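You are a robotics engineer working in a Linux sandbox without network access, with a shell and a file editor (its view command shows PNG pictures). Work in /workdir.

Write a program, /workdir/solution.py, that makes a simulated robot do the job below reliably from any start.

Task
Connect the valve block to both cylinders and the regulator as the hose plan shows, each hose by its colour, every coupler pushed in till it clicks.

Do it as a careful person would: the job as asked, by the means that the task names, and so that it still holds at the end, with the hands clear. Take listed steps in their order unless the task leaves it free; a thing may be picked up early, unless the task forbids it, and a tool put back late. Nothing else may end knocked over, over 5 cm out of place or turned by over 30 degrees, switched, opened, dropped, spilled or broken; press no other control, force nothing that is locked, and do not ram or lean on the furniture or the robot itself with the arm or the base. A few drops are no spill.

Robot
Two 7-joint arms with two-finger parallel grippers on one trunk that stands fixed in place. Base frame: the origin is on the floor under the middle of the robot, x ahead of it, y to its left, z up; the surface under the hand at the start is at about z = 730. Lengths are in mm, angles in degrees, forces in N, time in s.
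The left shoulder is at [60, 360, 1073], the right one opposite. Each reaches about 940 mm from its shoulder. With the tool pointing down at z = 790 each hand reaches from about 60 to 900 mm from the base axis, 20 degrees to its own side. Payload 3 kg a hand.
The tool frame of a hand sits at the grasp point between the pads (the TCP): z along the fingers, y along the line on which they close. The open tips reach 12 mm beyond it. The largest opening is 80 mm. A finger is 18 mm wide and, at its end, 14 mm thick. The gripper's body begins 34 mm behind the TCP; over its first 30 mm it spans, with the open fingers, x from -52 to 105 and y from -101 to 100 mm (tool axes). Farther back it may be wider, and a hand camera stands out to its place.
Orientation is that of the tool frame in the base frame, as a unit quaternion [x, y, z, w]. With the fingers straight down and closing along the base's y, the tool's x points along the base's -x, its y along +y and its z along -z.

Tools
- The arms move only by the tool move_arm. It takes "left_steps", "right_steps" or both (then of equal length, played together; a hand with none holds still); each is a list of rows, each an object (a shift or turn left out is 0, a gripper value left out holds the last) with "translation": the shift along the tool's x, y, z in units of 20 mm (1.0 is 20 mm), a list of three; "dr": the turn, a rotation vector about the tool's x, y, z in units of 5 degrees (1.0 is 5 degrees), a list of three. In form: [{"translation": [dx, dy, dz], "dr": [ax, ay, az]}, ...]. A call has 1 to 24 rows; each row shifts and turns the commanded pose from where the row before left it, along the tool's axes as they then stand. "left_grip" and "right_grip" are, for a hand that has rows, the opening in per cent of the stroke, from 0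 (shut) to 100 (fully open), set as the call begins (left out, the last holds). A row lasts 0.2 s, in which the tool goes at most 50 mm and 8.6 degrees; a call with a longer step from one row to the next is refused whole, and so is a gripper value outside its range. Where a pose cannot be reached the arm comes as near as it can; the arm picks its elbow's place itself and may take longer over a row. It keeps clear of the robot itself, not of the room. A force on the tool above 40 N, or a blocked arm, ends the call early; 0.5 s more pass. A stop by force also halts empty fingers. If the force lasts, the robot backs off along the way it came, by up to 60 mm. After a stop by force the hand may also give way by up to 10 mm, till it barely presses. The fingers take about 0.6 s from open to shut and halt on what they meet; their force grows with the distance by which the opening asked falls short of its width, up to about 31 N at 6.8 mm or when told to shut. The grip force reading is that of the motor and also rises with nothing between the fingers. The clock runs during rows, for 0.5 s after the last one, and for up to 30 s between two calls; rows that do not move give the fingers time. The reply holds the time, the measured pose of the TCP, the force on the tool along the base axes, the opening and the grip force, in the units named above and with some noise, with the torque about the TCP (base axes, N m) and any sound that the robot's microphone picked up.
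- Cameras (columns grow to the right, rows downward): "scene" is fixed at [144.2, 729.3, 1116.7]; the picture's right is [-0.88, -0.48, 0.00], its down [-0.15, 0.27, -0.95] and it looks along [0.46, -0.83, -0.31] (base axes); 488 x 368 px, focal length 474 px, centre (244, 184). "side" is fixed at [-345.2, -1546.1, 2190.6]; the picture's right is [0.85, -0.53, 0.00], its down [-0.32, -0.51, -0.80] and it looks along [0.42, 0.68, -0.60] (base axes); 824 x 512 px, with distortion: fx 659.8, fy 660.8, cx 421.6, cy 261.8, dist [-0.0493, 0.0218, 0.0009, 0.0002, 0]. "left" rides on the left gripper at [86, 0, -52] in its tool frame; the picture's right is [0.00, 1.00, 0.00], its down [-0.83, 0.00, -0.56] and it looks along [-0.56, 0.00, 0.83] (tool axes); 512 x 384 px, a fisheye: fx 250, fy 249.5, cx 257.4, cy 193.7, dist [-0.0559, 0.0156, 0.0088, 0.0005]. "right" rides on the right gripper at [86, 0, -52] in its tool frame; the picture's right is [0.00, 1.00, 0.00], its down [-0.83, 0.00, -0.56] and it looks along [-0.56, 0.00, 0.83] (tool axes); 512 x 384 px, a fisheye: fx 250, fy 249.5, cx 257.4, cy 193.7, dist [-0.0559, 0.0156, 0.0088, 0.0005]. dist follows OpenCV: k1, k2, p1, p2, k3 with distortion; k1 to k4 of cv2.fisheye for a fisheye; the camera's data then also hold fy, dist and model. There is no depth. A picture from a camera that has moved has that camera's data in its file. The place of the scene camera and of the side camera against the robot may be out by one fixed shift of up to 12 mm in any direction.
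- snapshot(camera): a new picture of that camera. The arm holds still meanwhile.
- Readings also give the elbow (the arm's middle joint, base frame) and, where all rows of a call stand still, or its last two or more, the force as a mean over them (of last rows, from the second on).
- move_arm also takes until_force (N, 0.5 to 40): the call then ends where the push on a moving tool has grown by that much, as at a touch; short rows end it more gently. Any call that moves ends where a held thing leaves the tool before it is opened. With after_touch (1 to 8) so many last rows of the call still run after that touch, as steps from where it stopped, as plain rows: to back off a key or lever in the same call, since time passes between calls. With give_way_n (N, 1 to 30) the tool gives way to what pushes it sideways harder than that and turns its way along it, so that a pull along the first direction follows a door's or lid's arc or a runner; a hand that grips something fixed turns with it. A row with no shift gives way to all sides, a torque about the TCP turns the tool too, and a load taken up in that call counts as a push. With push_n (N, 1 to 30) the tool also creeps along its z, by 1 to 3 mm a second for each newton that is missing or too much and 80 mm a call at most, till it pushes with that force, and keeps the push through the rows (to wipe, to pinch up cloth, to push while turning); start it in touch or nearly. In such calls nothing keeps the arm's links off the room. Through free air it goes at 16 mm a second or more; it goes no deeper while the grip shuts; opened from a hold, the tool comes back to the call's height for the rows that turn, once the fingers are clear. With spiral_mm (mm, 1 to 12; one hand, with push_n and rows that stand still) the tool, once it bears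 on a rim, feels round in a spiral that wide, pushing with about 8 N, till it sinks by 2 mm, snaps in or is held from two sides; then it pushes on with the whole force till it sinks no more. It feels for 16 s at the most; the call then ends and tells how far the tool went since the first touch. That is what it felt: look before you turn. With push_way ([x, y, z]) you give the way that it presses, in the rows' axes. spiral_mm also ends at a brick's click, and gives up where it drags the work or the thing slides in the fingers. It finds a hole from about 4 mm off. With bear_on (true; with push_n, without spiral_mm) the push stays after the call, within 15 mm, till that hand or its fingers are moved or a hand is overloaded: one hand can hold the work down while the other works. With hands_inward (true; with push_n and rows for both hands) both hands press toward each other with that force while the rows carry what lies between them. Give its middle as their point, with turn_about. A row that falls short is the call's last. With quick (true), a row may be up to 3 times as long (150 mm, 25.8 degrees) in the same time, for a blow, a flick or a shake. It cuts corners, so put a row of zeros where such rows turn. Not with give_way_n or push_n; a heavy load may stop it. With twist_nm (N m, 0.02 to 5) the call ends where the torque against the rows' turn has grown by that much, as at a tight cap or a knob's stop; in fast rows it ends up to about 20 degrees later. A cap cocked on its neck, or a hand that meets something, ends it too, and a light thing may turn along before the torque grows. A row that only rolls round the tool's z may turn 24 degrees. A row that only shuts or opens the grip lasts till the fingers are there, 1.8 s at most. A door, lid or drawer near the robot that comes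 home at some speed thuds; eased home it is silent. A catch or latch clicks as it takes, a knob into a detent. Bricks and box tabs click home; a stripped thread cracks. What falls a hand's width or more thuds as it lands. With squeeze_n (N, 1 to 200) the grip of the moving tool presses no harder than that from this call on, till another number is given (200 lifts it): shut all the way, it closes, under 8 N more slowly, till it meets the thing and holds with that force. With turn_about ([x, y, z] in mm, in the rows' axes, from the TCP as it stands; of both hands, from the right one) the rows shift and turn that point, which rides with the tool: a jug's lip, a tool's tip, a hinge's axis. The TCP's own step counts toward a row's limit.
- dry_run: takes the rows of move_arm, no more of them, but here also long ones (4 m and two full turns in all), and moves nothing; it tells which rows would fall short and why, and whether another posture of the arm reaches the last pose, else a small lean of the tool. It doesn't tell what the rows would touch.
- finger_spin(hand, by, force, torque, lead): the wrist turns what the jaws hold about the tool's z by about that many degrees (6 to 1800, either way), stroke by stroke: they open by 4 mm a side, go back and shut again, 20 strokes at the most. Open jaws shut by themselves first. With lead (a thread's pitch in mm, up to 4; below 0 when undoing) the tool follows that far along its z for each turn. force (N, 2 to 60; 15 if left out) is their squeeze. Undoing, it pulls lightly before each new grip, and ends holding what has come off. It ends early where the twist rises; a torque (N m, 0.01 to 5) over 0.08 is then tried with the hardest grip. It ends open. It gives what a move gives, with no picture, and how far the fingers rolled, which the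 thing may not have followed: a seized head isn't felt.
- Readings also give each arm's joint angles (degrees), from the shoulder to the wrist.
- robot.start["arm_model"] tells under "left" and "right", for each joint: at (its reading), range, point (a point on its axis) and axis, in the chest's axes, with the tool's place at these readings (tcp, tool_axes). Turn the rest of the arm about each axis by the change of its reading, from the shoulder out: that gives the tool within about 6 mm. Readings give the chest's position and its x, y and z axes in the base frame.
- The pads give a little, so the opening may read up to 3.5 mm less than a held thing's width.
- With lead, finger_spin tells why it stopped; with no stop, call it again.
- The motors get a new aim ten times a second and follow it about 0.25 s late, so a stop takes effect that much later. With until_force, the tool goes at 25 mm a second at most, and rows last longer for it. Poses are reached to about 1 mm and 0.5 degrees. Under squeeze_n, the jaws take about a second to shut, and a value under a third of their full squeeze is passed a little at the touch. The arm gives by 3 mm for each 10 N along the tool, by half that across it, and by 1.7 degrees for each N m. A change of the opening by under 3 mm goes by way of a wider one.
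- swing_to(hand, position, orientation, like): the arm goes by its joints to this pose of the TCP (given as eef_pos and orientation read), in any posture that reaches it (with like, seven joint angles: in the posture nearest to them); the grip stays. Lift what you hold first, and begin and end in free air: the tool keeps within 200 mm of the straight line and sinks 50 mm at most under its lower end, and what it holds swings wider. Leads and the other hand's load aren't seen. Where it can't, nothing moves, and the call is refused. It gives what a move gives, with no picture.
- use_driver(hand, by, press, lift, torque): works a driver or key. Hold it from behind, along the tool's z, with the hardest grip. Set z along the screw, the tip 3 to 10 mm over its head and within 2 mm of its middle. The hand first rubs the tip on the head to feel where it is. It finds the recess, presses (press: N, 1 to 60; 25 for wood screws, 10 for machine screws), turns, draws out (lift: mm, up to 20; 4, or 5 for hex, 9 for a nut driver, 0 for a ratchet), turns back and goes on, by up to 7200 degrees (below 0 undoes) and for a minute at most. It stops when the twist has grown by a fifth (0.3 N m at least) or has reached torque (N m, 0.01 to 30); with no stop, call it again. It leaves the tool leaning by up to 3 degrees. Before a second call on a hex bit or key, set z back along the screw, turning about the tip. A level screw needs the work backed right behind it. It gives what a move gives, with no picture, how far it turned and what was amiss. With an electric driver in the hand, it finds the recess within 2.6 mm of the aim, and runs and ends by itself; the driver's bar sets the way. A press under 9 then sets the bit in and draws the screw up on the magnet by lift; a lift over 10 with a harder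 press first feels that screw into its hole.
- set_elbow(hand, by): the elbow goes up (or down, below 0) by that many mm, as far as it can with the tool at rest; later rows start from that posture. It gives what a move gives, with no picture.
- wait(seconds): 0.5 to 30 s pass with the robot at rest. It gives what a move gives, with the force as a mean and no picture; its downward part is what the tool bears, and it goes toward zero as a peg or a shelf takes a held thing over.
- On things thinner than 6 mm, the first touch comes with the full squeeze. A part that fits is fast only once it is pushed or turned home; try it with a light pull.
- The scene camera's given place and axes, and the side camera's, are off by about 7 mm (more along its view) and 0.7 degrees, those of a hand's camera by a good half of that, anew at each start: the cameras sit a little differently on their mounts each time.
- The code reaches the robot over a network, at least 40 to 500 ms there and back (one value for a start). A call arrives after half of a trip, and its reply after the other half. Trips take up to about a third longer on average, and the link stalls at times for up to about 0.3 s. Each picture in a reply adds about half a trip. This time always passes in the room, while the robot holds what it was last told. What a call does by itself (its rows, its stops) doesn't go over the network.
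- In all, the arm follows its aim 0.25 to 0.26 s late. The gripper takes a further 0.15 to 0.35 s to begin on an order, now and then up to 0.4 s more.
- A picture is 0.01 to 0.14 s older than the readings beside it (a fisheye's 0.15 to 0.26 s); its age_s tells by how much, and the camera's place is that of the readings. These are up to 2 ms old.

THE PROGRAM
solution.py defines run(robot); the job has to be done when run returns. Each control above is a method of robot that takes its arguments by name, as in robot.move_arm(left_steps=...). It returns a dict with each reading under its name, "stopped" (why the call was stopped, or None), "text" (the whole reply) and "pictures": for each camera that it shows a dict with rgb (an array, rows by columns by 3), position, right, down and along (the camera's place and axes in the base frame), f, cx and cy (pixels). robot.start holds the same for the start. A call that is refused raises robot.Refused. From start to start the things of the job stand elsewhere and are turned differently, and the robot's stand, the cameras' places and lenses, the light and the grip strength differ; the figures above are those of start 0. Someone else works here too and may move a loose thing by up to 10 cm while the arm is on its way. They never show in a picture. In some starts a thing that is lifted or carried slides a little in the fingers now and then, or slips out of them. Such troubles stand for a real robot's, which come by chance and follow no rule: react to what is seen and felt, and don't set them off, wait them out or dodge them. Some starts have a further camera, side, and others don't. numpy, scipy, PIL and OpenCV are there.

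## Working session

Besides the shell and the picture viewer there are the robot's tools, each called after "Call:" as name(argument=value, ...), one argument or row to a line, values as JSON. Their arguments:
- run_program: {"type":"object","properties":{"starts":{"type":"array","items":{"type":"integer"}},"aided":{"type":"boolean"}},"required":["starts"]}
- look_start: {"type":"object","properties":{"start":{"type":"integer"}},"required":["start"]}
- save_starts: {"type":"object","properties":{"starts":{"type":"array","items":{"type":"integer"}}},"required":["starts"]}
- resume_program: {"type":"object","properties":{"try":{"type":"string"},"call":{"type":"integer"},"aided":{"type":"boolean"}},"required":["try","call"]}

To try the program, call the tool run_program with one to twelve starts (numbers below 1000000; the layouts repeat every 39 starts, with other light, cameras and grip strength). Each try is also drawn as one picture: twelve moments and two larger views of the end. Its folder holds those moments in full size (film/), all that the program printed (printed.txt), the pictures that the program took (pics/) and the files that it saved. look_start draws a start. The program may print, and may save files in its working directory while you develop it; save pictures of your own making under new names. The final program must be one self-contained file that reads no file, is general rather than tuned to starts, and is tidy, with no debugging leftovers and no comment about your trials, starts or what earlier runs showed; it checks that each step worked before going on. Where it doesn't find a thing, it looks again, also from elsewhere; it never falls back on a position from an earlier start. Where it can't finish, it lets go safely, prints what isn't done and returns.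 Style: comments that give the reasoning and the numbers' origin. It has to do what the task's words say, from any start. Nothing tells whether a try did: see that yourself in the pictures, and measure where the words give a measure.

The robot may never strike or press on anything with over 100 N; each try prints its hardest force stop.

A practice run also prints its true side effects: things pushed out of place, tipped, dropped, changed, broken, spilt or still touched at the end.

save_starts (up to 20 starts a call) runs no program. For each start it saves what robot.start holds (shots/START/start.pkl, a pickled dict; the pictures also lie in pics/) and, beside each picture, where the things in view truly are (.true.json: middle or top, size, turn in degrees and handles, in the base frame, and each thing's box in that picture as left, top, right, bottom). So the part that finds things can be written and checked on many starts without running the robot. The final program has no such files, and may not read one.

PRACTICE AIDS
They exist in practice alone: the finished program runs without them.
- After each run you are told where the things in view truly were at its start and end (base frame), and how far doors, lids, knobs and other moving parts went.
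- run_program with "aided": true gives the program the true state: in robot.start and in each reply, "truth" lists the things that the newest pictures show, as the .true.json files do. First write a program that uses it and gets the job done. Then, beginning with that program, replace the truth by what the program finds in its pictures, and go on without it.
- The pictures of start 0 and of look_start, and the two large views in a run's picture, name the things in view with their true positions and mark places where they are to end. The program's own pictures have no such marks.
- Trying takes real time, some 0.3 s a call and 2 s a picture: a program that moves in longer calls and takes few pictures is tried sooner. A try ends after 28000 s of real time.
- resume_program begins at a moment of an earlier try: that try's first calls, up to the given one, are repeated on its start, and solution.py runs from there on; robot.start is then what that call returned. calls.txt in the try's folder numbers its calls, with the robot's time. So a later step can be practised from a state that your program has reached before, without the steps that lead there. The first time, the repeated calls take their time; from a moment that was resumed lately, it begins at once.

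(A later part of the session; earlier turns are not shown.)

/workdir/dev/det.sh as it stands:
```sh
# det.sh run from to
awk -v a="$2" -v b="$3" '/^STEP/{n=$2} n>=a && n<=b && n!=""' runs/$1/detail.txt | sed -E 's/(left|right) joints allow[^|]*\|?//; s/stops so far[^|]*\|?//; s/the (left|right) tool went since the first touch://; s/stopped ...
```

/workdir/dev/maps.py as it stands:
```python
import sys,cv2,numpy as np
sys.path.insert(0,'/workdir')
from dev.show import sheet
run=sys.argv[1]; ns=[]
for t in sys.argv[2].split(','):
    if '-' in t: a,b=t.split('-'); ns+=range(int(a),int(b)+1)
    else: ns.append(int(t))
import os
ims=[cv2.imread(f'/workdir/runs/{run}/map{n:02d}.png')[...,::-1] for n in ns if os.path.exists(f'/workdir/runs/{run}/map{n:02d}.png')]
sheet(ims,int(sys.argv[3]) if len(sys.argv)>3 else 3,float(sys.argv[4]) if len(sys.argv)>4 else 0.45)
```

Call:
run_program(
  starts=[12,13,15,16,17,18,19,22,24,25,26,27],
)

```text
start 12: the program ran to its end; ended at 1282 s after 604 calls; force stops 0; side effects: none; picture: runs/019_start12/film.png
truly, at the start (base frame, mm): red air hose middle [630.0, -55.0, 734.0]; red coupler middle [576.0, 195.0, 737.0], turned 8.0 degrees; red coupler middle [700.0, -302.0, 737.0], turned -166.0 degrees; yellow air hose middle [463.0, -250.0, 734.0]; yellow coupler middle [414.0, 3.0, 737.0], turned 11.0 degrees; yellow coupler middle [513.0, -502.0, 737.0], turned -169.0 degrees; green air hose middle [663.0, -239.0, 735.0]; green coupler middle [707.0, 13.0, 737.0], turned -15.0 degrees; green coupler middle [666.0, -495.0, 737.0], turned -172.0 degrees; black air hose middle [503.0, -140.0, 734.0]; black coupler middle [496.0, 118.0, 737.0], turned 1.0 degrees; black coupler middle [509.0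, -397.0, 737.0], turned -179.0 degrees; blue air hose middle [600.0, -139.0, 735.0]; blue coupler middle [661.0, 110.0, 737.0], turned -18.0 degrees; blue coupler middle [570.0, -394.0, 737.0], turned 177.0 degrees; hose plan middle [870.0, -241.0, 898.0], turned -89.0 degrees
truly, at the end (base frame, mm): red air hose middle [567.0, 22.0, 752.0]; red coupler middle [698.0, 71.0, 775.0], turned -90.0 degrees; red coupler middle [698.0, -39.0, 775.0], turned -90.0 degrees; yellow air hose middle [572.0, -176.0, 756.0]; yellow coupler middle [698.0, -79.0, 775.0], turned -90.0 degrees; yellow coupler middle [698.0, -289.0, 775.0], turned -90.0 degrees; green air hose middle [586.0, 39.0, 760.0]; green coupler middle [698.0, 191.0, 775.0], turned -90.0 degrees; green coupler middle [698.0, -119.0, 775.0], turned -90.0 degrees; black air hose middle [577.0, -280.0, 752.0]; black coupler middle [698.0, -159.0, 775.0], turned -90.0 degrees; black coupler middle [698.0, -409.0, 775.0], turned -90.0 degrees; blue air hose middle [593.0, -360.0, 754.0]; blue coupler middle [698.0, -199.0, 775.0], turned -90.0 degrees; blue coupler middle [698.0, -524.0, 775.0], turned -90.0 degrees
0sy 1sy 2sk 3sk 4sb 5sb 6rg 7sg 8sg 9sr 10rr 11sr 12pr+[1,0,1] 13pr+[2,0,0] 14pg+[-1,0,1] 15sg 16pg+[0,0,1] 17pb+[0,0,2] 18pb+[-1,0,1] 19pk+[1,0,1] 20pk+[1,0,2] 21py+[1,0,0] 22py+[1,0,2] c0:0.5 c1:0.5 c2:0.0 c3:0.0 c4:0.5 c5:-0.5 c6:0.5 c7:0.5 c8:0.5 c9:0.5 All ten couplers are home in their ports.

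start 13: the program ran to its end; ended at 1121 s after 619 calls; force stops 0; side effects: none; picture: runs/019_start13/film.png
truly, at the start (base frame, mm): red air hose middle [604.0, -38.0, 734.0]; red coupler middle [668.0, 211.0, 737.0], turned -14.0 degrees; red coupler middle [566.0, -293.0, 737.0], turned 178.0 degrees; yellow air hose middle [460.0, -50.0, 734.0]; yellow coupler middle [438.0, 204.0, 737.0], turned -3.0 degrees; yellow coupler middle [509.0, -302.0, 737.0], turned -170.0 degrees; green air hose middle [686.0, 101.0, 734.0]; green coupler middle [680.0, 359.0, 737.0], turned 2.0 degrees; green coupler middle [690.0, -156.0, 737.0], turned -179.0 degrees; black air hose middle [480.0, 106.0, 738.0]; black coupler middle [521.0, 360.0, 738.0], turned -7.0 degrees; black coupler middle [452.0, -151.0, 738.0], turned -179.0 degrees; blue air hose middle [613.0, 50.0, 737.0]; blue coupler middle [578.0, 305.0, 737.0], turned 3.0 degrees; blue coupler middle [644.0, -205.0, 737.0], turned -175.0 degrees
truly, at the end (base frame, mm): red air hose middle [566.0, 222.0, 757.0]; red coupler middle [699.0, 271.0, 775.0], turned -90.0 degrees; red coupler middle [699.0, 161.0, 775.0], turned -90.0 degrees; yellow air hose middle [573.0, 23.0, 754.0]; yellow coupler middle [698.0, 121.0, 775.0], turned -90.0 degrees; yellow coupler middle [698.0, -89.0, 775.0], turned -90.0 degrees; green air hose middle [589.0, 232.0, 755.0]; green coupler middle [698.0, 391.0, 775.0], turned 90.0 degrees; green coupler middle [698.0, 81.0, 775.0], turned 90.0 degrees; black air hose middle [577.0, -82.0, 755.0]; black coupler middle [699.0, 41.0, 775.0], turned -90.0 degrees; black coupler middle [698.0, -209.0, 775.0], turned -90.0 degrees; blue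 air hose middle [590.0, -163.0, 755.0]; blue coupler middle [698.0, 1.0, 775.0], turned 90.0 degrees; blue coupler middle [698.0, -324.0, 775.0], turned 88.0 degrees; steel rest block middle [270.0, -720.0, 772.0], turned -90.0 degrees
0sk 1sk 2sy 3sy 4sb 5sb 6sr 7sr 8rg 9sg 10sg 11sg 12pg+[1,0,0] 13pg+[1,0,1] 14pr+[0,0,1] 15pr+[3,0,0] 16pb+[1,0,1] 17sb 18pb+[1,0,-1] 19py+[1,0,1] 20py+[3,1,1] 21pk+[1,0,2] 22pk+[1,0,1] c0:0.5 c1:0.0 c2:0.5 c3:0.5 c4:0.0 c5:0.0 c6:-1.0 c7:1.0 c8:1.0 c9:0.5 All ten couplers are home in their ports.

start 15: the program ran to its end; ended at 1142 s after 586 calls; force stops 1, the hardest at 40 N; side effects: none; picture: runs/019_start15/film.png
truly, at the start (base frame, mm): red air hose middle [553.0, 28.0, 736.0]; red coupler middle [630.0, 266.0, 737.0], turned -4.0 degrees; red coupler middle [385.0, -149.0, 738.0], turned 120.0 degrees; yellow air hose middle [509.0, 5.0, 734.0]; yellow coupler middle [563.0, 257.0, 737.0], turned -12.0 degrees; yellow coupler middle [457.0, -247.0, 737.0], turned 170.0 degrees; green air hose middle [687.0, -84.0, 734.0]; green coupler middle [696.0, 174.0, 737.0], turned -2.0 degrees; green coupler middle [678.0, -341.0, 737.0], turned 178.0 degrees; black air hose middle [562.0, -222.0, 734.0]; black coupler middle [527.0, 33.0, 737.0], turned 6.0 degrees; black coupler middle [591.0, -477.0, 737.0], turned -177.0 degrees; blue air hose middle [613.0, -190.0, 736.0]; blue coupler middle [649.0, 65.0, 738.0], turned 2.0 degrees; blue coupler middle [545.0, -437.0, 737.0], turned 161.0 degrees; hose plan middle [890.0, -47.0, 898.0], turned -91.0 degrees
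truly, at the end (base frame, mm): red air hose middle [566.0, 72.0, 753.0]; red coupler middle [698.0, 121.0, 775.0], turned -90.0 degrees; red coupler middle [698.0, 11.0, 775.0], turned -90.0 degrees; yellow air hose middle [572.0, -131.0, 754.0]; yellow coupler middle [699.0, -29.0, 775.0], turned -90.0 degrees; yellow coupler middle [698.0, -239.0, 775.0], turned -90.0 degrees; green air hose middle [589.0, 87.0, 754.0]; green coupler middle [698.0, 241.0, 775.0], turned -89.0 degrees; green coupler middle [698.0, -69.0, 775.0], turned -90.0 degrees; black air hose middle [578.0, -231.0, 751.0]; black coupler middle [698.0, -109.0, 775.0], turned -90.0 degrees; black coupler middle [698.0, -359.0, 775.0], turned -89.0 degrees; blue air hose middle [592.0, -310.0, 760.0]; blue coupler middle [698.0, -149.0, 775.0], turned -90.0 degrees; blue coupler middle [698.0, -474.0, 775.0], turned -91.0 degrees; steel rest block middle [270.0, -870.0, 772.0], turned -90.0 degrees
0sr 1sr 2sy 3sy 4sb 5sb 6sk 7sk 8rg 9sg 10sg shift green: the fingers didn't close on it alone
11sg 12sg 13pg+[1,0,2] 14pg+[0,0,1] 15pk+[0,0,1] 16pk+[1,0,1] 17pb+[0,0,1] 18pb+[0,1,1] 19py+[-1,0,1] 20py+[-1,0,1] 21pr+[-1,0,1] 22pr+[-1,0,1] c0:0.0 c1:0.0 c2:0.0 c3:1.0 c4:0.5 c5:0.5 c6:0.5 c7:0.5 c8:0.0 c9:0.0 All ten couplers are home in their ports.

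start 16: the program ran to its end; ended at 1251 s after 565 calls; force stops 0; side effects: none; picture: runs/019_start16/film.png
truly, at the start (base frame, mm): red air hose middle [618.0, 36.0, 736.0]; red coupler middle [612.0, 292.0, 738.0], turned 174.0 degrees; red coupler middle [677.0, -211.0, 737.0], turned 21.0 degrees; yellow air hose middle [486.0, -186.0, 734.0]; yellow coupler middle [429.0, 65.0, 737.0], turned 13.0 degrees; yellow coupler middle [544.0, -437.0, 737.0], turned -167.0 degrees; green air hose middle [648.0, -31.0, 735.0]; green coupler middle [658.0, 224.0, 737.0], turned 4.0 degrees; green coupler middle [586.0, -278.0, 738.0], turned 156.0 degrees; black air hose middle [533.0, -48.0, 734.0]; black coupler middle [522.0, 209.0, 737.0], turned 2.0 degrees; black coupler middle [543.0, -305.0, 737.0], turned -178.0 degrees; blue air hose middle [628.0, -146.0, 734.0]; blue coupler middle [586.0, 108.0, 737.0], turned 7.0 degrees; blue coupler middle [676.0, -399.0, 737.0], turned -171.0 degrees
truly, at the end (base frame, mm): red air hose middle [566.0, 115.0, 757.0]; red coupler middle [698.0, 171.0, 775.0], turned 89.0 degrees; red coupler middle [698.0, 61.0, 774.0], turned 87.0 degrees; yellow air hose middle [572.0, -78.0, 754.0]; yellow coupler middle [698.0, 21.0, 775.0], turned -91.0 degrees; yellow coupler middle [698.0, -189.0, 775.0], turned -90.0 degrees; green air hose middle [589.0, 139.0, 751.0]; green coupler middle [698.0, 291.0, 775.0], turned -90.0 degrees; green coupler middle [698.0, -19.0, 775.0], turned -90.0 degrees; black air hose middle [577.0, -179.0, 752.0]; black coupler middle [698.0, -59.0, 775.0], turned -90.0 degrees; black coupler middle [698.0, -309.0, 775.0], turned -90.0 degrees; blue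 air hose middle [592.0, -259.0, 752.0]; blue coupler middle [699.0, -99.0, 775.0], turned -90.0 degrees; blue coupler middle [698.0, -424.0, 775.0], turned -90.0 degrees; steel rest block middle [270.0, -820.0, 772.0], turned -90.0 degrees
0sy 1sy 2sk 3sk 4sr 5sr 6sg 7rg 8sg 9rb 10pb+[1,0,1] 11pb+[2,0,1] 12pg+[-1,0,1] 13pg+[0,0,1] 14pr+[0,0,1] 15pr+[1,0,0] 16pk+[0,0,1] 17sk 18pk+[-1,0,2] 19py+[1,0,1] 20sy 21py+[1,0,2] c0:0.0 c1:0.0 c2:1.0 c3:0.5 c4:0.0 c5:0.0 c6:0.5 c7:0.5 c8:0.5 c9:0.5 All ten couplers are home in their ports.

start 17: the program ran to its end; ended at 2924 s after 1648 calls; force stops 2, the hardest at 40 N; side effects: none; picture: runs/019_start17/film.png
truly, at the start (base frame, mm): red air hose middle [560.0, -29.0, 734.0]; red coupler middle [560.0, 228.0, 737.0], turned 0.0 degrees; red coupler middle [560.0, -287.0, 737.0], turned 180.0 degrees; yellow air hose middle [447.0, -75.0, 734.0]; yellow coupler middle [448.0, 183.0, 737.0], turned 0.0 degrees; yellow coupler middle [445.0, -332.0, 737.0], turned 180.0 degrees; green air hose middle [683.0, 19.0, 734.0]; green coupler middle [679.0, 276.0, 737.0], turned 1.0 degrees; green coupler middle [686.0, -239.0, 737.0], turned -179.0 degrees; black air hose middle [641.0, -186.0, 734.0]; black coupler middle [662.0, 71.0, 737.0], turned -4.0 degrees; black coupler middle [618.0, -442.0, 737.0], turned 175.0 degrees; blue air hose middle [599.0, -72.0, 734.0]; blue coupler middle [605.0, 185.0, 737.0], turned -1.0 degrees; blue coupler middle [593.0, -329.0, 737.0], turned 179.0 degrees
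truly, at the end (base frame, mm): red air hose middle [567.0, 125.0, 753.0]; red coupler middle [698.0, 171.0, 775.0], turned -90.0 degrees; red coupler middle [698.0, 61.0, 775.0], turned -91.0 degrees; yellow air hose middle [304.0, -53.0, 734.0]; yellow coupler middle [303.0, 204.0, 737.0], turned -2.0 degrees; yellow coupler middle [303.0, -311.0, 737.0], turned 178.0 degrees; green air hose middle [482.0, 60.0, 745.0]; green coupler middle [394.0, 262.0, 738.0], turned -5.0 degrees; green coupler middle [698.0, -19.0, 775.0], turned -89.0 degrees; black air hose middle [577.0, -181.0, 752.0]; black coupler middle [698.0, -59.0, 775.0], turned -91.0 degrees; black coupler middle [698.0, -309.0, 775.0], turned -90.0 degrees; blue air hose middle [590.0, -259.0, 758.0]; blue coupler middle [698.0, -99.0, 775.0], turned -90.0 degrees; blue coupler middle [698.0, -424.0, 775.0], turned -90.0 degrees; steel rest block middle [270.0, -820.0, 772.0], turned -90.0 degrees
0sy 1sy 2sr 3sr 4sb 5sb 6rk 7sk 8sk 9rg 10sg 11sg 12pg+[1,0,1] plug green: the fingers didn't close on it alone
c0:None c0:None c0:None 13pg 14sg plug green: the fingers didn't close on it alone
c0:None c0:None c0:None 15pg 16sg plug green: the fingers didn't close on it alone
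c0:None c0:None c0:None 17pg 18sg plug green: the fingers didn't close on it alone
c0:None c0:None c0:None 19pg 20sg plug green: the fingers didn't close on it alone
c0:None c0:None c0:None 21pg 22sg plug green: the fingers didn't close on it alone
c0:None c0:None c0:None 23pg 24sg 25pk+[1,0,0] 26pk+[-1,0,2] plug green: the fingers didn't close on it alone
c0:None c0:None c0:None 27pg 28sg plug green: the fingers didn't close on it alone
c0:None c0:None c0:None 29pg 30sg plug green: the fingers didn't close on it alone
c0:None c0:None c0:None 31pg 32sg plug green: the fingers didn't close on it alone
c0:None c0:None c0:None 33pg 34sg plug green: the fingers didn't close on it alone
c0:None c0:None c0:None 35pg 36sg 37sg plug green: the fingers didn't close on it alone
c0:None c0:None c0:None 38pg 39sg 40pb+[-1,0,1] plug green: the fingers didn't close on it alone
c0:None c0:None c0:None 41pg 42sg plug green: the fingers didn't close on it alone
c0:None c0:None c0:None 43pg 44sg plug green: the fingers didn't close on it alone
c0:None c0:None c0:None 45pg 46sg 47pb+[-1,0,0] plug green: the fingers didn't close on it alone
c0:None c0:None c0:None 48pg 49sg plug green: the fingers didn't close on it alone
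c0:None c0:None c0:None 50pg 51sg plug green: the fingers didn't close on it alone
c0:None c0:None c0:None 52pg 53sg plug green: the fingers didn't close on it alone
c0:None c0:None c0:None 54pg 55sg plug green: the fingers didn't close on it alone
c0:None c0:None c0:None 56pg 57sg 58sg plug green: the fingers didn't close on it alone
c0:None c0:None c0:None 59pg 60sg 61sg 62pr+[-2,0,0] plug green: the fingers didn't close on it alone
c0:None c0:None c0:None 63pg 64sg plug green: the fingers didn't close on it alone
c0:None c0:None c0:None 65pg 66sg 67sg 68prNO[-4,0,-6]+[3,1,1] plug green: the fingers didn't close on it alone
c0:None c0:None c0:None 69pg Not finished: too many steps have failed. Ports without a hose: CLAMP OUT, 2, FEED OUT.

start 18: the program ran to its end; ended at 1238 s after 650 calls; force stops 0; side effects: none; picture: runs/019_start18/film.png
truly, at the start (base frame, mm): red air hose middle [584.0, 43.0, 735.0]; red coupler middle [631.0, 296.0, 737.0], turned -9.0 degrees; red coupler middle [508.0, -200.0, 738.0], turned 155.0 degrees; yellow air hose middle [452.0, -71.0, 734.0]; yellow coupler middle [475.0, 186.0, 737.0], turned -5.0 degrees; yellow coupler middle [428.0, -327.0, 737.0], turned 175.0 degrees; green air hose middle [654.0, 16.0, 734.0]; green coupler middle [670.0, 273.0, 737.0], turned -4.0 degrees; green coupler middle [638.0, -241.0, 737.0], turned 176.0 degrees; black air hose middle [549.0, -184.0, 734.0]; black coupler middle [509.0, 70.0, 737.0], turned 9.0 degrees; black coupler middle [587.0, -438.0, 737.0], turned -172.0 degrees; blue air hose middle [680.0, -85.0, 734.0]; blue coupler middle [688.0, 173.0, 737.0], turned -2.0 degrees; blue coupler middle [673.0, -342.0, 737.0], turned 178.0 degrees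; hose plan middle [892.0, -67.0, 898.0], turned -87.0 degrees
truly, at the end (base frame, mm): red air hose middle [567.0, 125.0, 754.0]; red coupler middle [699.0, 171.0, 775.0], turned -90.0 degrees; red coupler middle [699.0, 61.0, 775.0], turned -90.0 degrees; yellow air hose middle [572.0, -79.0, 753.0]; yellow coupler middle [699.0, 21.0, 775.0], turned -90.0 degrees; yellow coupler middle [698.0, -189.0, 775.0], turned -90.0 degrees; green air hose middle [589.0, 138.0, 751.0]; green coupler middle [699.0, 291.0, 775.0], turned -90.0 degrees; green coupler middle [698.0, -19.0, 775.0], turned -89.0 degrees; black air hose middle [577.0, -180.0, 751.0]; black coupler middle [698.0, -59.0, 775.0], turned -90.0 degrees; black coupler middle [698.0, -309.0, 775.0], turned -90.0 degrees; blue air hose middle [592.0, -259.0, 752.0]; blue coupler middle [698.0, -99.0, 775.0], turned -90.0 degrees; blue coupler middle [698.0, -424.0, 775.0], turned -90.0 degrees; steel rest block middle [270.0, -820.0, 772.0], turned -90.0 degrees
0sy 1sy 2sr 3sr 4sk 5sk 6rg 7sg 8sg 9rb 10rb 11sb 12pb+[3,0,1] 13pb+[0,0,1] 14pg+[2,-1,1] 15pg+[1,-2,1] 16pk+[0,0,1] 17sk 18pk+[1,0,1] 19pr+[2,-1,0] 20pr+[1,-1,1] 21py+[1,0,1] 22sy 23py+[-1,0,1] c0:-1.0 c1:0.0 c2:0.0 c3:0.5 c4:0.5 c5:0.0 c6:0.0 c7:1.0 c8:0.0 c9:0.0 All ten couplers are home in their ports.

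start 19: the program ran to its end; ended at 1127 s after 572 calls; force stops 0; side effects: none; picture: runs/019_start19/film.png
truly, at the start (base frame, mm): red air hose middle [594.0, 51.0, 734.0]; red coupler middle [625.0, 307.0, 737.0], turned -6.0 degrees; red coupler middle [564.0, -205.0, 737.0], turned 175.0 degrees; yellow air hose middle [438.0, -9.0, 734.0]; yellow coupler middle [427.0, 248.0, 737.0], turned 3.0 degrees; yellow coupler middle [450.0, -266.0, 737.0], turned -177.0 degrees; green air hose middle [682.0, -154.0, 734.0]; green coupler middle [679.0, 103.0, 737.0], turned 1.0 degrees; green coupler middle [684.0, -412.0, 737.0], turned -179.0 degrees; black air hose middle [486.0, -77.0, 734.0]; black coupler middle [512.0, 179.0, 737.0], turned -6.0 degrees; black coupler middle [460.0, -333.0, 737.0], turned 174.0 degrees; blue air hose middle [599.0, 52.0, 735.0]; blue coupler middle [537.0, 301.0, 737.0], turned 14.0 degrees; blue coupler middle [666.0, -197.0, 737.0], turned -165.0 degrees; hose plan middle [887.0, -40.0, 898.0], turned -87.0 degrees
truly, at the end (base frame, mm): red air hose middle [567.0, 125.0, 754.0]; red coupler middle [699.0, 171.0, 775.0], turned -90.0 degrees; red coupler middle [699.0, 61.0, 775.0], turned -90.0 degrees; yellow air hose middle [572.0, -79.0, 753.0]; yellow coupler middle [698.0, 21.0, 774.0], turned -90.0 degrees; yellow coupler middle [698.0, -189.0, 775.0], turned -90.0 degrees; green air hose middle [589.0, 139.0, 751.0]; green coupler middle [699.0, 291.0, 775.0], turned -90.0 degrees; green coupler middle [698.0, -19.0, 775.0], turned -90.0 degrees; black air hose middle [577.0, -180.0, 752.0]; black coupler middle [698.0, -59.0, 775.0], turned -90.0 degrees; black coupler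 middle [698.0, -309.0, 775.0], turned -90.0 degrees; blue air hose middle [590.0, -261.0, 755.0]; blue coupler middle [698.0, -99.0, 775.0], turned -89.0 degrees; blue coupler middle [698.0, -424.0, 775.0], turned -90.0 degrees; steel rest block middle [270.0, -820.0, 772.0], turned -90.0 degrees
0sy 1sy 2sk 3sk 4sb 5sb 6sr 7sr 8rg 9rg 10sg 11pg+[0,-1,1] 12pg+[1,-1,1] 13pr+[0,-1,2] 14pr+[-2,-1,1] 15pb+[1,-1,2] 16pb+[1,-1,2] 17pk+[0,0,1] 18pk+[2,-1,1] 19py+[2,-1,0] 20sy 21py+[0,-1,1] c0:0.0 c1:0.5 c2:0.0 c3:1.5 c4:0.5 c5:-0.5 c6:0.0 c7:0.5 c8:0.0 c9:1.0 All ten couplers are home in their ports.

start 22: the program ran to its end; ended at 1152 s after 613 calls; force stops 0; side effects: none; picture: runs/019_start22/film.png
truly, at the start (base frame, mm): red air hose middle [612.0, -151.0, 734.0]; red coupler middle [559.0, 101.0, 737.0], turned 11.0 degrees; red coupler middle [666.0, -403.0, 737.0], turned -168.0 degrees; yellow air hose middle [483.0, 23.0, 735.0]; yellow coupler middle [533.0, 276.0, 737.0], turned -9.0 degrees; yellow coupler middle [419.0, -226.0, 737.0], turned 166.0 degrees; green air hose middle [689.0, 55.0, 734.0]; green coupler middle [688.0, 313.0, 737.0], turned 0.0 degrees; green coupler middle [689.0, -202.0, 737.0], turned -180.0 degrees; black air hose middle [498.0, -8.0, 734.0]; black coupler middle [477.0, 248.0, 737.0], turned 3.0 degrees; black coupler middle [510.0, -265.0, 737.0], turned -180.0 degrees; blue air hose middle [624.0, -29.0, 735.0]; blue coupler middle [628.0, 226.0, 737.0], turned 8.0 degrees; blue coupler middle [552.0, -271.0, 738.0], turned 153.0 degrees; hose plan middle [905.0, -56.0, 898.0], turned -91.0 degrees
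truly, at the end (base frame, mm): red air hose middle [567.0, 125.0, 754.0]; red coupler middle [699.0, 171.0, 775.0], turned -90.0 degrees; red coupler middle [698.0, 61.0, 775.0], turned -90.0 degrees; yellow air hose middle [572.0, -79.0, 753.0]; yellow coupler middle [698.0, 21.0, 775.0], turned -90.0 degrees; yellow coupler middle [698.0, -189.0, 775.0], turned -90.0 degrees; green air hose middle [588.0, 139.0, 751.0]; green coupler middle [698.0, 291.0, 775.0], turned -90.0 degrees; green coupler middle [698.0, -19.0, 775.0], turned -90.0 degrees; black air hose middle [577.0, -180.0, 752.0]; black coupler middle [698.0, -59.0, 775.0], turned -90.0 degrees; black coupler middle [698.0, -309.0, 775.0], turned -90.0 degrees; blue air hose middle [592.0, -259.0, 752.0]; blue coupler middle [698.0, -99.0, 775.0], turned -90.0 degrees; blue coupler middle [698.0, -424.0, 775.0], turned -90.0 degrees; steel rest block middle [270.0, -820.0, 772.0], turned -90.0 degrees
0sy 1sy 2sk 3sk 4sb 5sb 6sr 7sr 8rg 9sg 10sg 11pg+[0,1,1] 12pg+[-1,1,0] 13pr+[3,0,0] 14sr 15pr+[1,0,0] 16pb+[-1,0,1] 17pb+[1,0,1] 18pk+[-2,0,1] 19pk+[1,0,1] 20py+[-1,0,1] 21sy 22py+[1,0,1] c0:0.5 c1:0.5 c2:0.5 c3:1.0 c4:-0.5 c5:-1.0 c6:0.0 c7:0.5 c8:0.0 c9:0.5 All ten couplers are home in their ports.

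start 24: the program ran to its end; ended at 1110 s after 570 calls; force stops 0; side effects: none; picture: runs/019_start24/film.png
truly, at the start (base frame, mm): red air hose middle [560.0, -29.0, 734.0]; red coupler middle [560.0, 228.0, 737.0], turned 0.0 degrees; red coupler middle [560.0, -287.0, 737.0], turned 180.0 degrees; yellow air hose middle [477.0, 7.0, 734.0]; yellow coupler middle [485.0, 264.0, 737.0], turned -2.0 degrees; yellow coupler middle [469.0, -250.0, 737.0], turned 178.0 degrees; green air hose middle [656.0, -22.0, 734.0]; green coupler middle [643.0, 235.0, 737.0], turned 3.0 degrees; green coupler middle [681.0, -279.0, 737.0], turned -171.0 degrees; black air hose middle [498.0, -93.0, 734.0]; black coupler middle [509.0, 164.0, 737.0], turned -2.0 degrees; black coupler middle [487.0, -350.0, 737.0], turned 178.0 degrees; blue air hose middle [633.0, -122.0, 734.0]; blue coupler middle [595.0, 133.0, 737.0], turned 8.0 degrees; blue coupler middle [671.0, -376.0, 737.0], turned -170.0 degrees; hose plan middle [897.0, 3.0, 898.0], turned -88.0 degrees
truly, at the end (base frame, mm): red air hose middle [567.0, 125.0, 754.0]; red coupler middle [699.0, 171.0, 775.0], turned -90.0 degrees; red coupler middle [699.0, 61.0, 775.0], turned -90.0 degrees; yellow air hose middle [572.0, -79.0, 753.0]; yellow coupler middle [698.0, 21.0, 775.0], turned -90.0 degrees; yellow coupler middle [698.0, -189.0, 775.0], turned -90.0 degrees; green air hose middle [589.0, 136.0, 754.0]; green coupler middle [699.0, 291.0, 775.0], turned -89.0 degrees; green coupler middle [698.0, -19.0, 774.0], turned -116.0 degrees; black air hose middle [577.0, -180.0, 752.0]; black coupler middle [698.0, -59.0, 775.0], turned -90.0 degrees; black coupler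 middle [698.0, -309.0, 775.0], turned -90.0 degrees; blue air hose middle [592.0, -260.0, 753.0]; blue coupler middle [698.0, -99.0, 775.0], turned -90.0 degrees; blue coupler middle [698.0, -424.0, 775.0], turned -90.0 degrees; steel rest block middle [270.0, -820.0, 772.0], turned -90.0 degrees
0sy 1sy 2sk 3sk 4sr 5sr 6sb 7sb 8rg 9sg 10sg 11pg+[0,-1,2] 12pg+[0,-1,4] 13pb+[0,0,1] 14pb+[-1,0,1] 15pr+[1,0,2] 16pr+[0,0,1] 17pk+[1,0,1] 18pk+[0,0,1] 19py+[0,0,1] 20sy 21py+[0,0,2] c0:0.0 c1:0.0 c2:0.0 c3:0.5 c4:1.0 c5:0.0 c6:0.0 c7:0.5 c8:0.0 c9:-0.5 All ten couplers are home in their ports.

start 25: the program ran to its end; ended at 1405 s after 683 calls; force stops 0; side effects: none; picture: runs/019_start25/film.png
truly, at the start (base frame, mm): red air hose middle [575.0, -138.0, 734.0]; red coupler middle [562.0, 119.0, 737.0], turned 3.0 degrees; red coupler middle [588.0, -395.0, 737.0], turned -177.0 degrees; yellow air hose middle [489.0, -165.0, 735.0]; yellow coupler middle [441.0, 85.0, 738.0], turned 22.0 degrees; yellow coupler middle [479.0, -420.0, 737.0], turned 172.0 degrees; green air hose middle [675.0, 46.0, 734.0]; green coupler middle [672.0, 303.0, 737.0], turned 1.0 degrees; green coupler middle [678.0, -212.0, 737.0], turned -179.0 degrees; black air hose middle [489.0, 39.0, 734.0]; black coupler middle [533.0, 292.0, 737.0], turned -3.0 degrees; black coupler middle [419.0, -209.0, 737.0], turned 164.0 degrees; blue air hose middle [617.0, -38.0, 734.0]; blue coupler middle [577.0, 217.0, 737.0], turned 9.0 degrees; blue coupler middle [657.0, -292.0, 737.0], turned -171.0 degrees
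truly, at the end (base frame, mm): red air hose middle [567.0, 125.0, 754.0]; red coupler middle [698.0, 171.0, 775.0], turned -90.0 degrees; red coupler middle [698.0, 61.0, 775.0], turned -90.0 degrees; yellow air hose middle [572.0, -79.0, 753.0]; yellow coupler middle [698.0, 21.0, 775.0], turned -90.0 degrees; yellow coupler middle [698.0, -189.0, 775.0], turned -90.0 degrees; green air hose middle [588.0, 138.0, 751.0]; green coupler middle [698.0, 291.0, 775.0], turned -90.0 degrees; green coupler middle [698.0, -19.0, 775.0], turned -89.0 degrees; black air hose middle [577.0, -180.0, 752.0]; black coupler middle [698.0, -59.0, 775.0], turned -90.0 degrees; black coupler middle [698.0, -309.0, 775.0], turned -90.0 degrees; blue air hose middle [592.0, -259.0, 753.0]; blue coupler middle [698.0, -99.0, 775.0], turned -90.0 degrees; blue coupler middle [698.0, -424.0, 775.0], turned -91.0 degrees; steel rest block middle [270.0, -820.0, 772.0], turned -90.0 degrees
0sy 1sy 2sk 3sk 4sr 5sr 6sb 7sb 8rg 9sg 10sg 11pg+[-1,-2,1] 12pg+[2,-1,0] 13pb+[0,0,2] 14sb 15pb+[1,0,1] 16pr+[1,-1,2] 17pr+[0,0,2] 18pk+[3,0,1] shift black: something lies under the fingers
19sk 20sk shift black: the way down is blocked
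21sk 22sk 23pk+[1,0,1] 24py+[1,0,2] 25sy 26py+[0,0,1] c0:-0.5 c1:-0.5 c2:0.0 c3:0.0 c4:0.0 c5:0.0 c6:0.0 c7:0.0 c8:-0.5 c9:-0.5 All ten couplers are home in their ports.

start 26: the program ran to its end; ended at 1343 s after 667 calls; force stops 0; side effects: none; picture: runs/019_start26/film.png
truly, at the start (base frame, mm): red air hose middle [607.0, 51.0, 735.0]; red coupler middle [558.0, 303.0, 738.0], turned -171.0 degrees; red coupler middle [688.0, -191.0, 738.0], turned 25.0 degrees; yellow air hose middle [453.0, -82.0, 734.0]; yellow coupler middle [467.0, 175.0, 737.0], turned -3.0 degrees; yellow coupler middle [440.0, -340.0, 737.0], turned 177.0 degrees; green air hose middle [645.0, -117.0, 734.0]; green coupler middle [673.0, 139.0, 737.0], turned -2.0 degrees; green coupler middle [606.0, -371.0, 737.0], turned 173.0 degrees; black air hose middle [511.0, -22.0, 734.0]; black coupler middle [511.0, 236.0, 737.0], turned 0.0 degrees; black coupler middle [512.0, -279.0, 737.0], turned -180.0 degrees; blue air hose middle [594.0, -18.0, 738.0]; blue coupler middle [652.0, 229.0, 737.0], turned -22.0 degrees; blue coupler middle [590.0, -274.0, 737.0], turned -178.0 degrees; hose plan middle [894.0, -105.0, 898.0], turned -86.0 degrees
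truly, at the end (base frame, mm): red air hose middle [566.0, 110.0, 758.0]; red coupler middle [698.0, 171.0, 775.0], turned 91.0 degrees; red coupler middle [698.0, 61.0, 774.0], turned 90.0 degrees; yellow air hose middle [572.0, -79.0, 753.0]; yellow coupler middle [698.0, 21.0, 775.0], turned -90.0 degrees; yellow coupler middle [699.0, -189.0, 775.0], turned -90.0 degrees; green air hose middle [589.0, 139.0, 751.0]; green coupler middle [698.0, 291.0, 775.0], turned -90.0 degrees; green coupler middle [698.0, -19.0, 775.0], turned -90.0 degrees; black air hose middle [577.0, -179.0, 752.0]; black coupler middle [698.0, -59.0, 775.0], turned -90.0 degrees; black coupler middle [698.0, -309.0, 775.0], turned -90.0 degrees; blue air hose middle [593.0, -260.0, 755.0]; blue coupler middle [698.0, -99.0, 775.0], turned -90.0 degrees; blue coupler middle [698.0, -424.0, 775.0], turned -90.0 degrees; steel rest block middle [270.0, -820.0, 772.0], turned -90.0 degrees
0sy 1sy 2sk 3sk 4sb 5sb 6sr 7sr 8sg 9sg 10pg+[2,-1,1] 11sg 12pg+[0,-1,0] 13pr+[1,-1,0] 14sr shift red: the arm was stopped
15sr 16sr 17pr+[0,-1,-1] 18pb+[1,0,1] 19pb+[0,0,1] 20pk+[0,0,1] 21sk 22pk+[1,0,2] 23py+[1,0,1] 24sy 25py+[1,0,0] c0:0.0 c1:0.5 c2:0.0 c3:0.0 c4:0.5 c5:0.0 c6:0.0 c7:0.0 c8:-0.5 c9:-0.5 All ten couplers are home in their ports.

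start 27: the program ran to its end; ended at 1378 s after 648 calls; force stops 1, the hardest at 40 N; side effects: none; picture: runs/019_start27/film.png
truly, at the start (base frame, mm): red air hose middle [693.0, -67.0, 738.0]; red coupler middle [666.0, 185.0, 738.0], turned 21.0 degrees; red coupler middle [650.0, -318.0, 737.0], turned 164.0 degrees; yellow air hose middle [465.0, -60.0, 734.0]; yellow coupler middle [449.0, 197.0, 737.0], turned 3.0 degrees; yellow coupler middle [480.0, -317.0, 737.0], turned -177.0 degrees; green air hose middle [666.0, -199.0, 734.0]; green coupler middle [576.0, 39.0, 737.0], turned 29.0 degrees; green coupler middle [694.0, -451.0, 737.0], turned 175.0 degrees; black air hose middle [536.0, -201.0, 734.0]; black coupler middle [518.0, 56.0, 737.0], turned 4.0 degrees; black coupler middle [554.0, -458.0, 737.0], turned -176.0 degrees; blue air hose middle [566.0, -60.0, 734.0]; blue coupler middle [526.0, 194.0, 737.0], turned 9.0 degrees; blue coupler middle [606.0, -315.0, 737.0], turned -171.0 degrees; hose plan middle [871.0, -122.0, 898.0], turned -91.0 degrees
truly, at the end (base frame, mm): red air hose middle [566.0, 22.0, 757.0]; red coupler middle [698.0, 71.0, 775.0], turned -90.0 degrees; red coupler middle [698.0, -39.0, 775.0], turned -90.0 degrees; yellow air hose middle [572.0, -179.0, 753.0]; yellow coupler middle [698.0, -79.0, 775.0], turned -90.0 degrees; yellow coupler middle [698.0, -289.0, 775.0], turned -90.0 degrees; green air hose middle [588.0, 38.0, 751.0]; green coupler middle [698.0, 191.0, 775.0], turned -90.0 degrees; green coupler middle [698.0, -119.0, 775.0], turned -90.0 degrees; black air hose middle [577.0, -280.0, 752.0]; black coupler middle [698.0, -159.0, 775.0], turned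 -90.0 degrees; black coupler middle [698.0, -409.0, 775.0], turned -90.0 degrees; blue air hose middle [592.0, -359.0, 752.0]; blue coupler middle [698.0, -199.0, 775.0], turned -90.0 degrees; blue coupler middle [698.0, -524.0, 775.0], turned -90.0 degrees
0sy 1sy 2sk 3sk 4sb 5sb 6rr 7sr shift red: the way down is blocked
8sr 9rr 10sr 11rg 12sg 13pg+[0,0,1] 14sg 15pg+[1,0,0] 16pr+[-1,1,1] 17pr+[3,0,1] 18pb+[0,0,2] 19pb+[-1,1,1] 20pk+[-1,1,1] 21pk+[0,0,2] 22py+[-1,0,1] 23sy 24py+[-1,0,2] c0:0.5 c1:0.0 c2:0.0 c3:0.5 c4:0.5 c5:0.0 c6:0.0 c7:0.0 c8:-0.5 c9:-0.5 All ten couplers are home in their ports.
```

```bash
cd /workdir && bash dev/det.sh 019_start17 12 15 200 | grep -v "plan (" | head -90; python dev/maps.py 019_start17 10-17 4 0.4
```

```text
STEP 12 plug green left 4 [-212, -228, 14, -82, 15, 0] [-20, 0, 52, 0, 15, 0]
564.1 r 12 [-373.0, -580.0, 369.1, -0.2, -0.1, -0.0] F [0.6, -0.4, 0.0] w 22.4 j [-23, -35, -16, 147, -10, 68, -32] 
567.7 l 15 26.0 [-212.0, -226.3, 124.5, -81.9, 14.4, -0.3] F [-0.1, 0.2, -0.4] w 25.6 j [30, 49, 28, 88, -21, 36, -19] 
569.2 l 5 [-213.2, -226.6, 39.5, -82.1, 14.7, -0.1] F [-0.3, -0.5, 0.6] w 25.6 j [33, 58, 24, 85, -23, 30, -19] 
570.0 l 1 [-212.0, -227.2, 41.3, -82.2, 14.6, -0.2] F [0.2, -0.5, -0.4] w 25.6 j [33, 58, 24, 84, -23, 30, -19] 
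572.1 l 6 {'until_force': 5} [-211.8, -227.2, 14.5, -82.2, 14.6, -0.1] F [-0.2, 0.4, -0.4] w 25.6 j [34, 61, 23, 82, -23, 28, -19]   stop6 the force on the tool passed its limit at 40 N (the readings 
572.9 l 1 {'until_force': 5} [-210.8, -226.6, 17.5, -82.1, 14.7, -0.1] F [-0.3, 0.4, 0.1] w 25.6 j [34, 61, 23, 83, -23, 29, -19]  
574.1 l 3 {'until_force': 3} [-211.2, -226.5, 14.3, -82.2, 14.6, -0.2] F [-1.1, -0.2, 0.2] w 25.6 j [34, 61, 23, 82, -23, 28, -19]  
575.8 l 4 0 [-211.5, -226.6, 14.2, -82.2, 14.6, -0.2] F [-0.0, 0.2, -0.0] w 15.7 j [34, 61, 23, 82, -23, 28, -19]  
580.2 l 19 [-49.3, -0.0, 77.8, -0.0, 14.8, 0.1] F [-0.7, -0.8, -0.4] w 15.8 j [36, 44, -4, 98, -13, 27, 45]  
582.6 l 8 {'until_force': 6} [-38.8, 0.9, 51.2, 0.1, 14.9, -0.3] F [-0.1, 0.1, 0.1] w 15.8 j [35, 49, -3, 94, -13, 25, 44]  
583.4 l 1 [-39.2, -0.3, 51.1, 0.1, 14.9, -0.3] F [0.0, 0.3, 0.2] w 15.8 j [35, 49, -3, 94, -13, 25, 44]  
592.6 l 3 {'push_n': 20, 'spiral_mm': 7} [-19.0, 0.2, 52.9, 0.2, 13.2, 0.2] F [-7.8, 0.4, -0.9] w 14.2 j [33, 51, -2, 88, -11, 30, 42]   [13.6, 1.2, 1.5] | heard: snap |  stop3 it sank and bears again
594.2 l 3 22 [-19.1, 0.2, 52.9, 0.2, 13.2, 0.2] F [-0.0, 0.1, -0.1] w 21.9 j [33, 51, -2, 88, -11, 30, 42]  
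595.4 l 3 [-18.2, 0.7, 77.9, 0.2, 13.2, 0.2] F [0.4, 0.3, 0.1] w 21.9 j [33, 48, -2, 89, -11, 32, 41]  
596.6 l 3 [-18.0, 0.4, 149.9, 0.2, 13.2, 0.2] F [0.1, -0.2, -0.2] w 21.9 j [33, 41, -1, 91, -10, 38, 40]  
599.0 l 9 [-81.0, 209.7, 260.6, 0.2, -20.1, 0.0] F [-0.8, 0.5, 0.4] w 21.9 j [13, 24, 3, 95, 4, 80, 14]  
601.9 l 8 [-290.7, 207.8, 258.4, 0.2, -20.1, 0.0] F [-0.7, 0.0, 0.0] w 21.9 j [16, -9, 6, 139, 9, 69, 18]  
606.1 r 11 [-292.0, -269.7, 258.0, -0.3, -20.0, -0.0] F [0.0, 0.4, -0.2] w 22.4 j [-4, -14, 13, 144, 6, 70, 6]  
609.0 r 8 [-81.6, -271.8, 258.5, -0.3, -20.0, -0.0] F [0.3, 0.2, 0.0] w 22.4 j [-4, 21, 11, 100, -2, 79, 8]  
614.1 l 8 [-177.8, 336.9, 150.6, 0.2, -20.1, 0.0] F [0.4, 0.7, -0.3] w 21.9 j [7, 15, -2, 127, 2, 58, 3]  
STEP 13 plug green left 0 [-238, 335, 14, 71, 15, 0] [-20, 310, 52, 0, 15, 0]
620.0 l 14 26.0 [-237.1, 335.2, 124.8, 70.8, 15.2, -0.2] F [0.5, -0.4, -0.5] w 26.2 j [18, 4, -12, 153, -37, 24, 111]  
621.6 l 5 [-236.6, 334.5, 41.4, 71.2, 15.1, -0.1] F [-0.8, -0.9, -0.2] w 26.2 j [29, 21, -23, 150, -41, 10, 119]  
622.4 l 1 [-237.7, 335.2, 41.7, 71.2, 15.1, -0.1] F [0.2, 0.2, -0.3] w 26.2 j [31, 21, -24, 150, -39, 10, 118]  
624.2 l 6 {'until_force': 5} [-238.8, 334.8, 17.1, 71.2, 15.1, -0.2] F [0.0, 0.1, 0.1] w 26.2 j [38, 28, -29, 150, -28, 4, 111]  
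625.4 l 3 {'until_force': 3} [-239.2, 335.5, 14.5, 71.0, 15.1, -0.0] F [-0.3, -0.2, 0.5] w 26.2 j [40, 29, -30, 150, -21, 3, 106]  
627.1 l 4 0 [-239.2, 335.5, 14.4, 71.0, 15.1, -0.0] F [0.1, 0.1, 0.0] w 14.0 j [40, 29, -30, 150, -21, 3, 106]  
628.7 l 3 22 [-239.2, 335.5, 14.4, 71.0, 15.1, -0.0] F [0.2, 0.0, 0.1] w 21.9 j [40, 29, -30, 150, -21, 3, 106]  
629.9 l 3 [-239.3, 335.8, 39.4, 71.0, 15.0, -0.1] F [0.3, -0.0, 0.2] w 21.9 j [45, 24, -34, 152, -16, 6, 100]  
631.3 l 4 [-239.7, 336.3, 151.4, 71.0, 15.1, -0.2] F [-0.1, -0.4, 1.0] w 21.9 j [60, -2, -53, 154, -36, 29, 110]  
634.5 l 13 [-24.4, 311.2, 138.9, -0.0, -0.2, 0.1] F [0.3, -0.2, 0.1] w 21.9 j [24, 30, -18, 109, 14, 43, -2]  
635.8 l 3 [-34.7, 311.2, 124.0, 0.1, -0.2, 0.1] F [-0.1, 0.0, -0.2] w 21.9 j [24, 31, -18, 112, 14, 40, -3]  
637.1 l 3 [-24.4, 310.7, 149.5, 0.1, -0.2, 0.1] F [-0.2, 0.1, 0.3] w 21.9 j [24, 29, -18, 109, 13, 44, -2]  
639.1 l 6 [-77.3, 210.0, 258.8, 0.1, -19.9, 0.3] F [-0.6, -0.4, 0.5] w 21.9 j [28, 25, -16, 94, 11, 81, 9]  
642.0 l 8 [-289.2, 210.4, 257.4, 0.1, -20.0, 0.0] F [-0.8, 0.1, 0.0] w 21.9 j [34, -9, -12, 139, 6, 68, 19]  
645.8 r 8 [-291.0, -271.3, 258.7, -0.3, -20.0, -0.0] F [-0.4, 0.0, -0.0] w 22.4 j [-3, -14, 12, 144, 6, 70, 6]  
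650.4 l 8 [-176.4, 342.4, 150.4, -0.0, -20.0, 0.0] F [0.3, 0.2, -0.6] w 21.9 j [27, 16, -23, 127, 9, 58, -2]  
STEP 14 shift green left [-238, 342, 12, -107, 0, 0] [-227, 302, 12, -105, 0, 0]
657.1 l 16 26.0 [-237.2, 341.8, 124.0, -107.3, -0.1, 0.1] F [0.1, -0.4, -0.7] w 25.9 j [19, 4, -14, 154, 2, 23, -103]  
658.7 l 5 [-236.5, 341.3, 43.1, -107.0, -0.0, 0.0] F [0.2, -0.0, 0.5] w 25.9 j [16, 19, -8, 151, 15, 10, -113]  
659.5 l 1 [-237.3, 342.3, 41.7, -107.0, -0.1, 0.1] F [0.6, 0.6, -0.7] w 25.9 j [16, 20, -8, 151, 15, 10, -113]  
661.2 l 6 {'until_force': 5} [-238.4, 342.5, 14.9, -107.1, -0.1, 0.1] F [-0.5, -0.2, -0.1] w 25.9 j [13, 25, -4, 150, 16, 6, -114]  
662.2 l 2 {'until_force': 3} [-238.2, 342.6, 13.8, -107.0, -0.1, 0.1] F [-0.2, 0.9, 0.0] w 25.9 j [13, 25, -4, 149, 16, 6, -114]  
664.0 l 4 0 [-238.1, 342.6, 13.7, -107.0, -0.1, 0.1] F [-0.0, 0.1, 0.2] w 13.8 j [13, 25, -4, 149, 16, 6, -114]  
669.6 l 24 {'until_force': 8} [-217.1, 291.1, 82.7, -105.1, -0.2, -0.1] F [-0.2, 0.8, 0.4] w 13.8 j [24, 14, -11, 148, 8, 18, -99]  
670.8 l 3 [-225.2, 302.7, 42.8, -105.0, -0.2, -0.1] F [0.7, 0.2, -0.1] w 13.8 j [22, 21, -8, 148, 14, 12, -105]  
672.6 l 6 {'until_force': 5} [-225.4, 302.3, 15.9, -105.0, -0.2, -0.1] F [-0.5, 0.0, 0.3] w 13.8 j [19, 26, -5, 146, 15, 8, -106]  
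674.2 l 3 22 [-225.4, 302.4, 16.0, -105.0, -0.2, -0.1] F [0.1, 0.1, -0.1] w 22.0 j [19, 26, -5, 146, 15, 8, -106]  
675.5 l 3 [-225.4, 302.0, 41.6, -105.0, -0.2, -0.1] F [-0.4, -0.3, -0.3] w 22.0 j [21, 21, -8, 148, 13, 12, -104]  
676.9 l 4 [-226.1, 304.2, 150.4, -105.0, -0.2, -0.1] F [-0.3, -0.2, -1.0] w 22.0 j [25, 1, -15, 151, 0, 28, -95]  
681.1 l 18 [-290.8, 212.2, 259.1, -0.2, -19.9, -0.1] F [-0.0, -0.2, 0.2] w 22.0 j [26, -9, -4, 139, 7, 68, 18]  
684.0 l 8 [-78.2, 209.9, 257.8, -0.2, -19.9, -0.1] F [0.6, -0.2, 0.5] w 22.0 j [24, 25, -11, 95, 9, 80, 10]  
687.8 r 8 [-79.8, -271.9, 257.8, -0.3, -20.0, -0.0] F [0.8, -0.2, 0.2] w 22.4 j [-3, 21, 11, 100, -1, 79, 8]  
692.8 l 7 [-171.0, 296.4, 148.0, -0.2, -19.9, -0.1] F [-0.3, 0.2, -0.1] w 22.0 j [21, 17, -12, 125, 8, 58, 3]  
STEP 15 plug green left 0 [-231, 297, 14, 72, 15, 0] [-20, 310, 52, 0, 15, 0]
699.1 l 14 26.0 [-231.9, 298.4, 124.8, 72.1, 14.7, -0.2] F [1.0, -0.7, -0.2] w 26.1 j [38, 6, -26, 151, -29, 26, 112]  
700.7 l 5 [-231.7, 296.6, 41.0, 72.0, 14.6, 0.0] F [0.1, 0.3, -0.3] w 26.1 j [44, 24, -29, 149, -18, 11, 107]  
701.5 l 1 [-231.4, 297.3, 42.1, 71.9, 14.5, -0.0] F [-0.9, -0.3, 0.3] w 26.1 j [46, 24, -31, 149, -15, 10, 105]  
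703.3 l 6 {'until_force': 5} [-231.5, 297.7, 16.8, 71.8, 14.6, 0.0] F [-0.3, 0.3, -0.4] w 26.1 j [46, 29, -29, 148, -9, 7, 101]  
704.3 l 2 {'until_force': 3} [-231.4, 297.7, 15.6, 72.0, 14.6, 0.0] F [0.8, 1.1, -0.5] w 26.1 j [46, 29, -29, 148, -8, 7, 101]  
706.1 l 4 0 [-231.4, 297.6, 15.8, 71.9, 14.6, -0.1] F [-0.2, 0.2, 1.8] w 14.0 j [46, 29, -29, 148, -8, 7, 101]  
707.7 l 3 22 [-231.4, 297.6, 14.9, 71.9, 14.6, -0.1] F [-0.2, 0.1, 0.5] w 22.2 j [46, 30, -28, 148, -8, 6, 101]  
708.9 l 3 [-231.1, 297.6, 39.7, 71.9, 14.5, -0.0] F [-0.1, -0.9, 0.0] w 22.2 j [50, 25, -33, 149, -6, 10, 98]  
710.2 l 4 [-232.1, 296.3, 148.8, 71.9, 14.6, -0.1] F [0.7, 0.2, 0.8] w 22.2 j [67, 2, -54, 151, -27, 29, 110]  
713.4 l 13 [-25.7, 308.8, 142.0, -0.1, -0.0, 0.2] F [0.3, -0.3, 0.0] w 22.2 j [24, 30, -19, 110, 14, 43, -2]  
714.8 l 3 [-36.3, 308.7, 125.7, -0.0, -0.0, 0.2] F [-0.1, -0.1, -0.3] w 22.2 j [24, 30, -18, 112, 14, 40, -2]  
716.1 l 3 [-26.1, 308.3, 151.9, -0.0, -0.0, 0.2] F [0.1, 0.2, 0.1] w 22.2 j [24, 29, -19, 110, 13, 44, -2]  
718.0 l 6 [-80.7, 207.8, 262.3, 0.1, -19.7, 0.3] F [-0.6, 0.1, 0.3] w 22.2 j [29, 24, -16, 95, 11, 81, 10]  
721.0 l 8 [-292.1, 209.3, 260.2, 0.1, -19.7, 0.3] F [-0.7, -0.0, -0.3] w 22.2 j [34, -9, -12, 139, 6, 68, 20]  
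724.7 r 8 [-291.7, -270.1, 257.4, -0.3, -20.0, -0.0] F [-0.6, -0.1, -0.0] w 22.4 j [-2, -14, 12, 144, 6, 69, 6]  
729.3 l 7 [-171.9, 303.6, 150.1, 0.1, -19.8, 0.3] F [0.7, -0.0, -0.7] w 22.2 j [29, 17, -21, 125, 10, 59, 1]  
```

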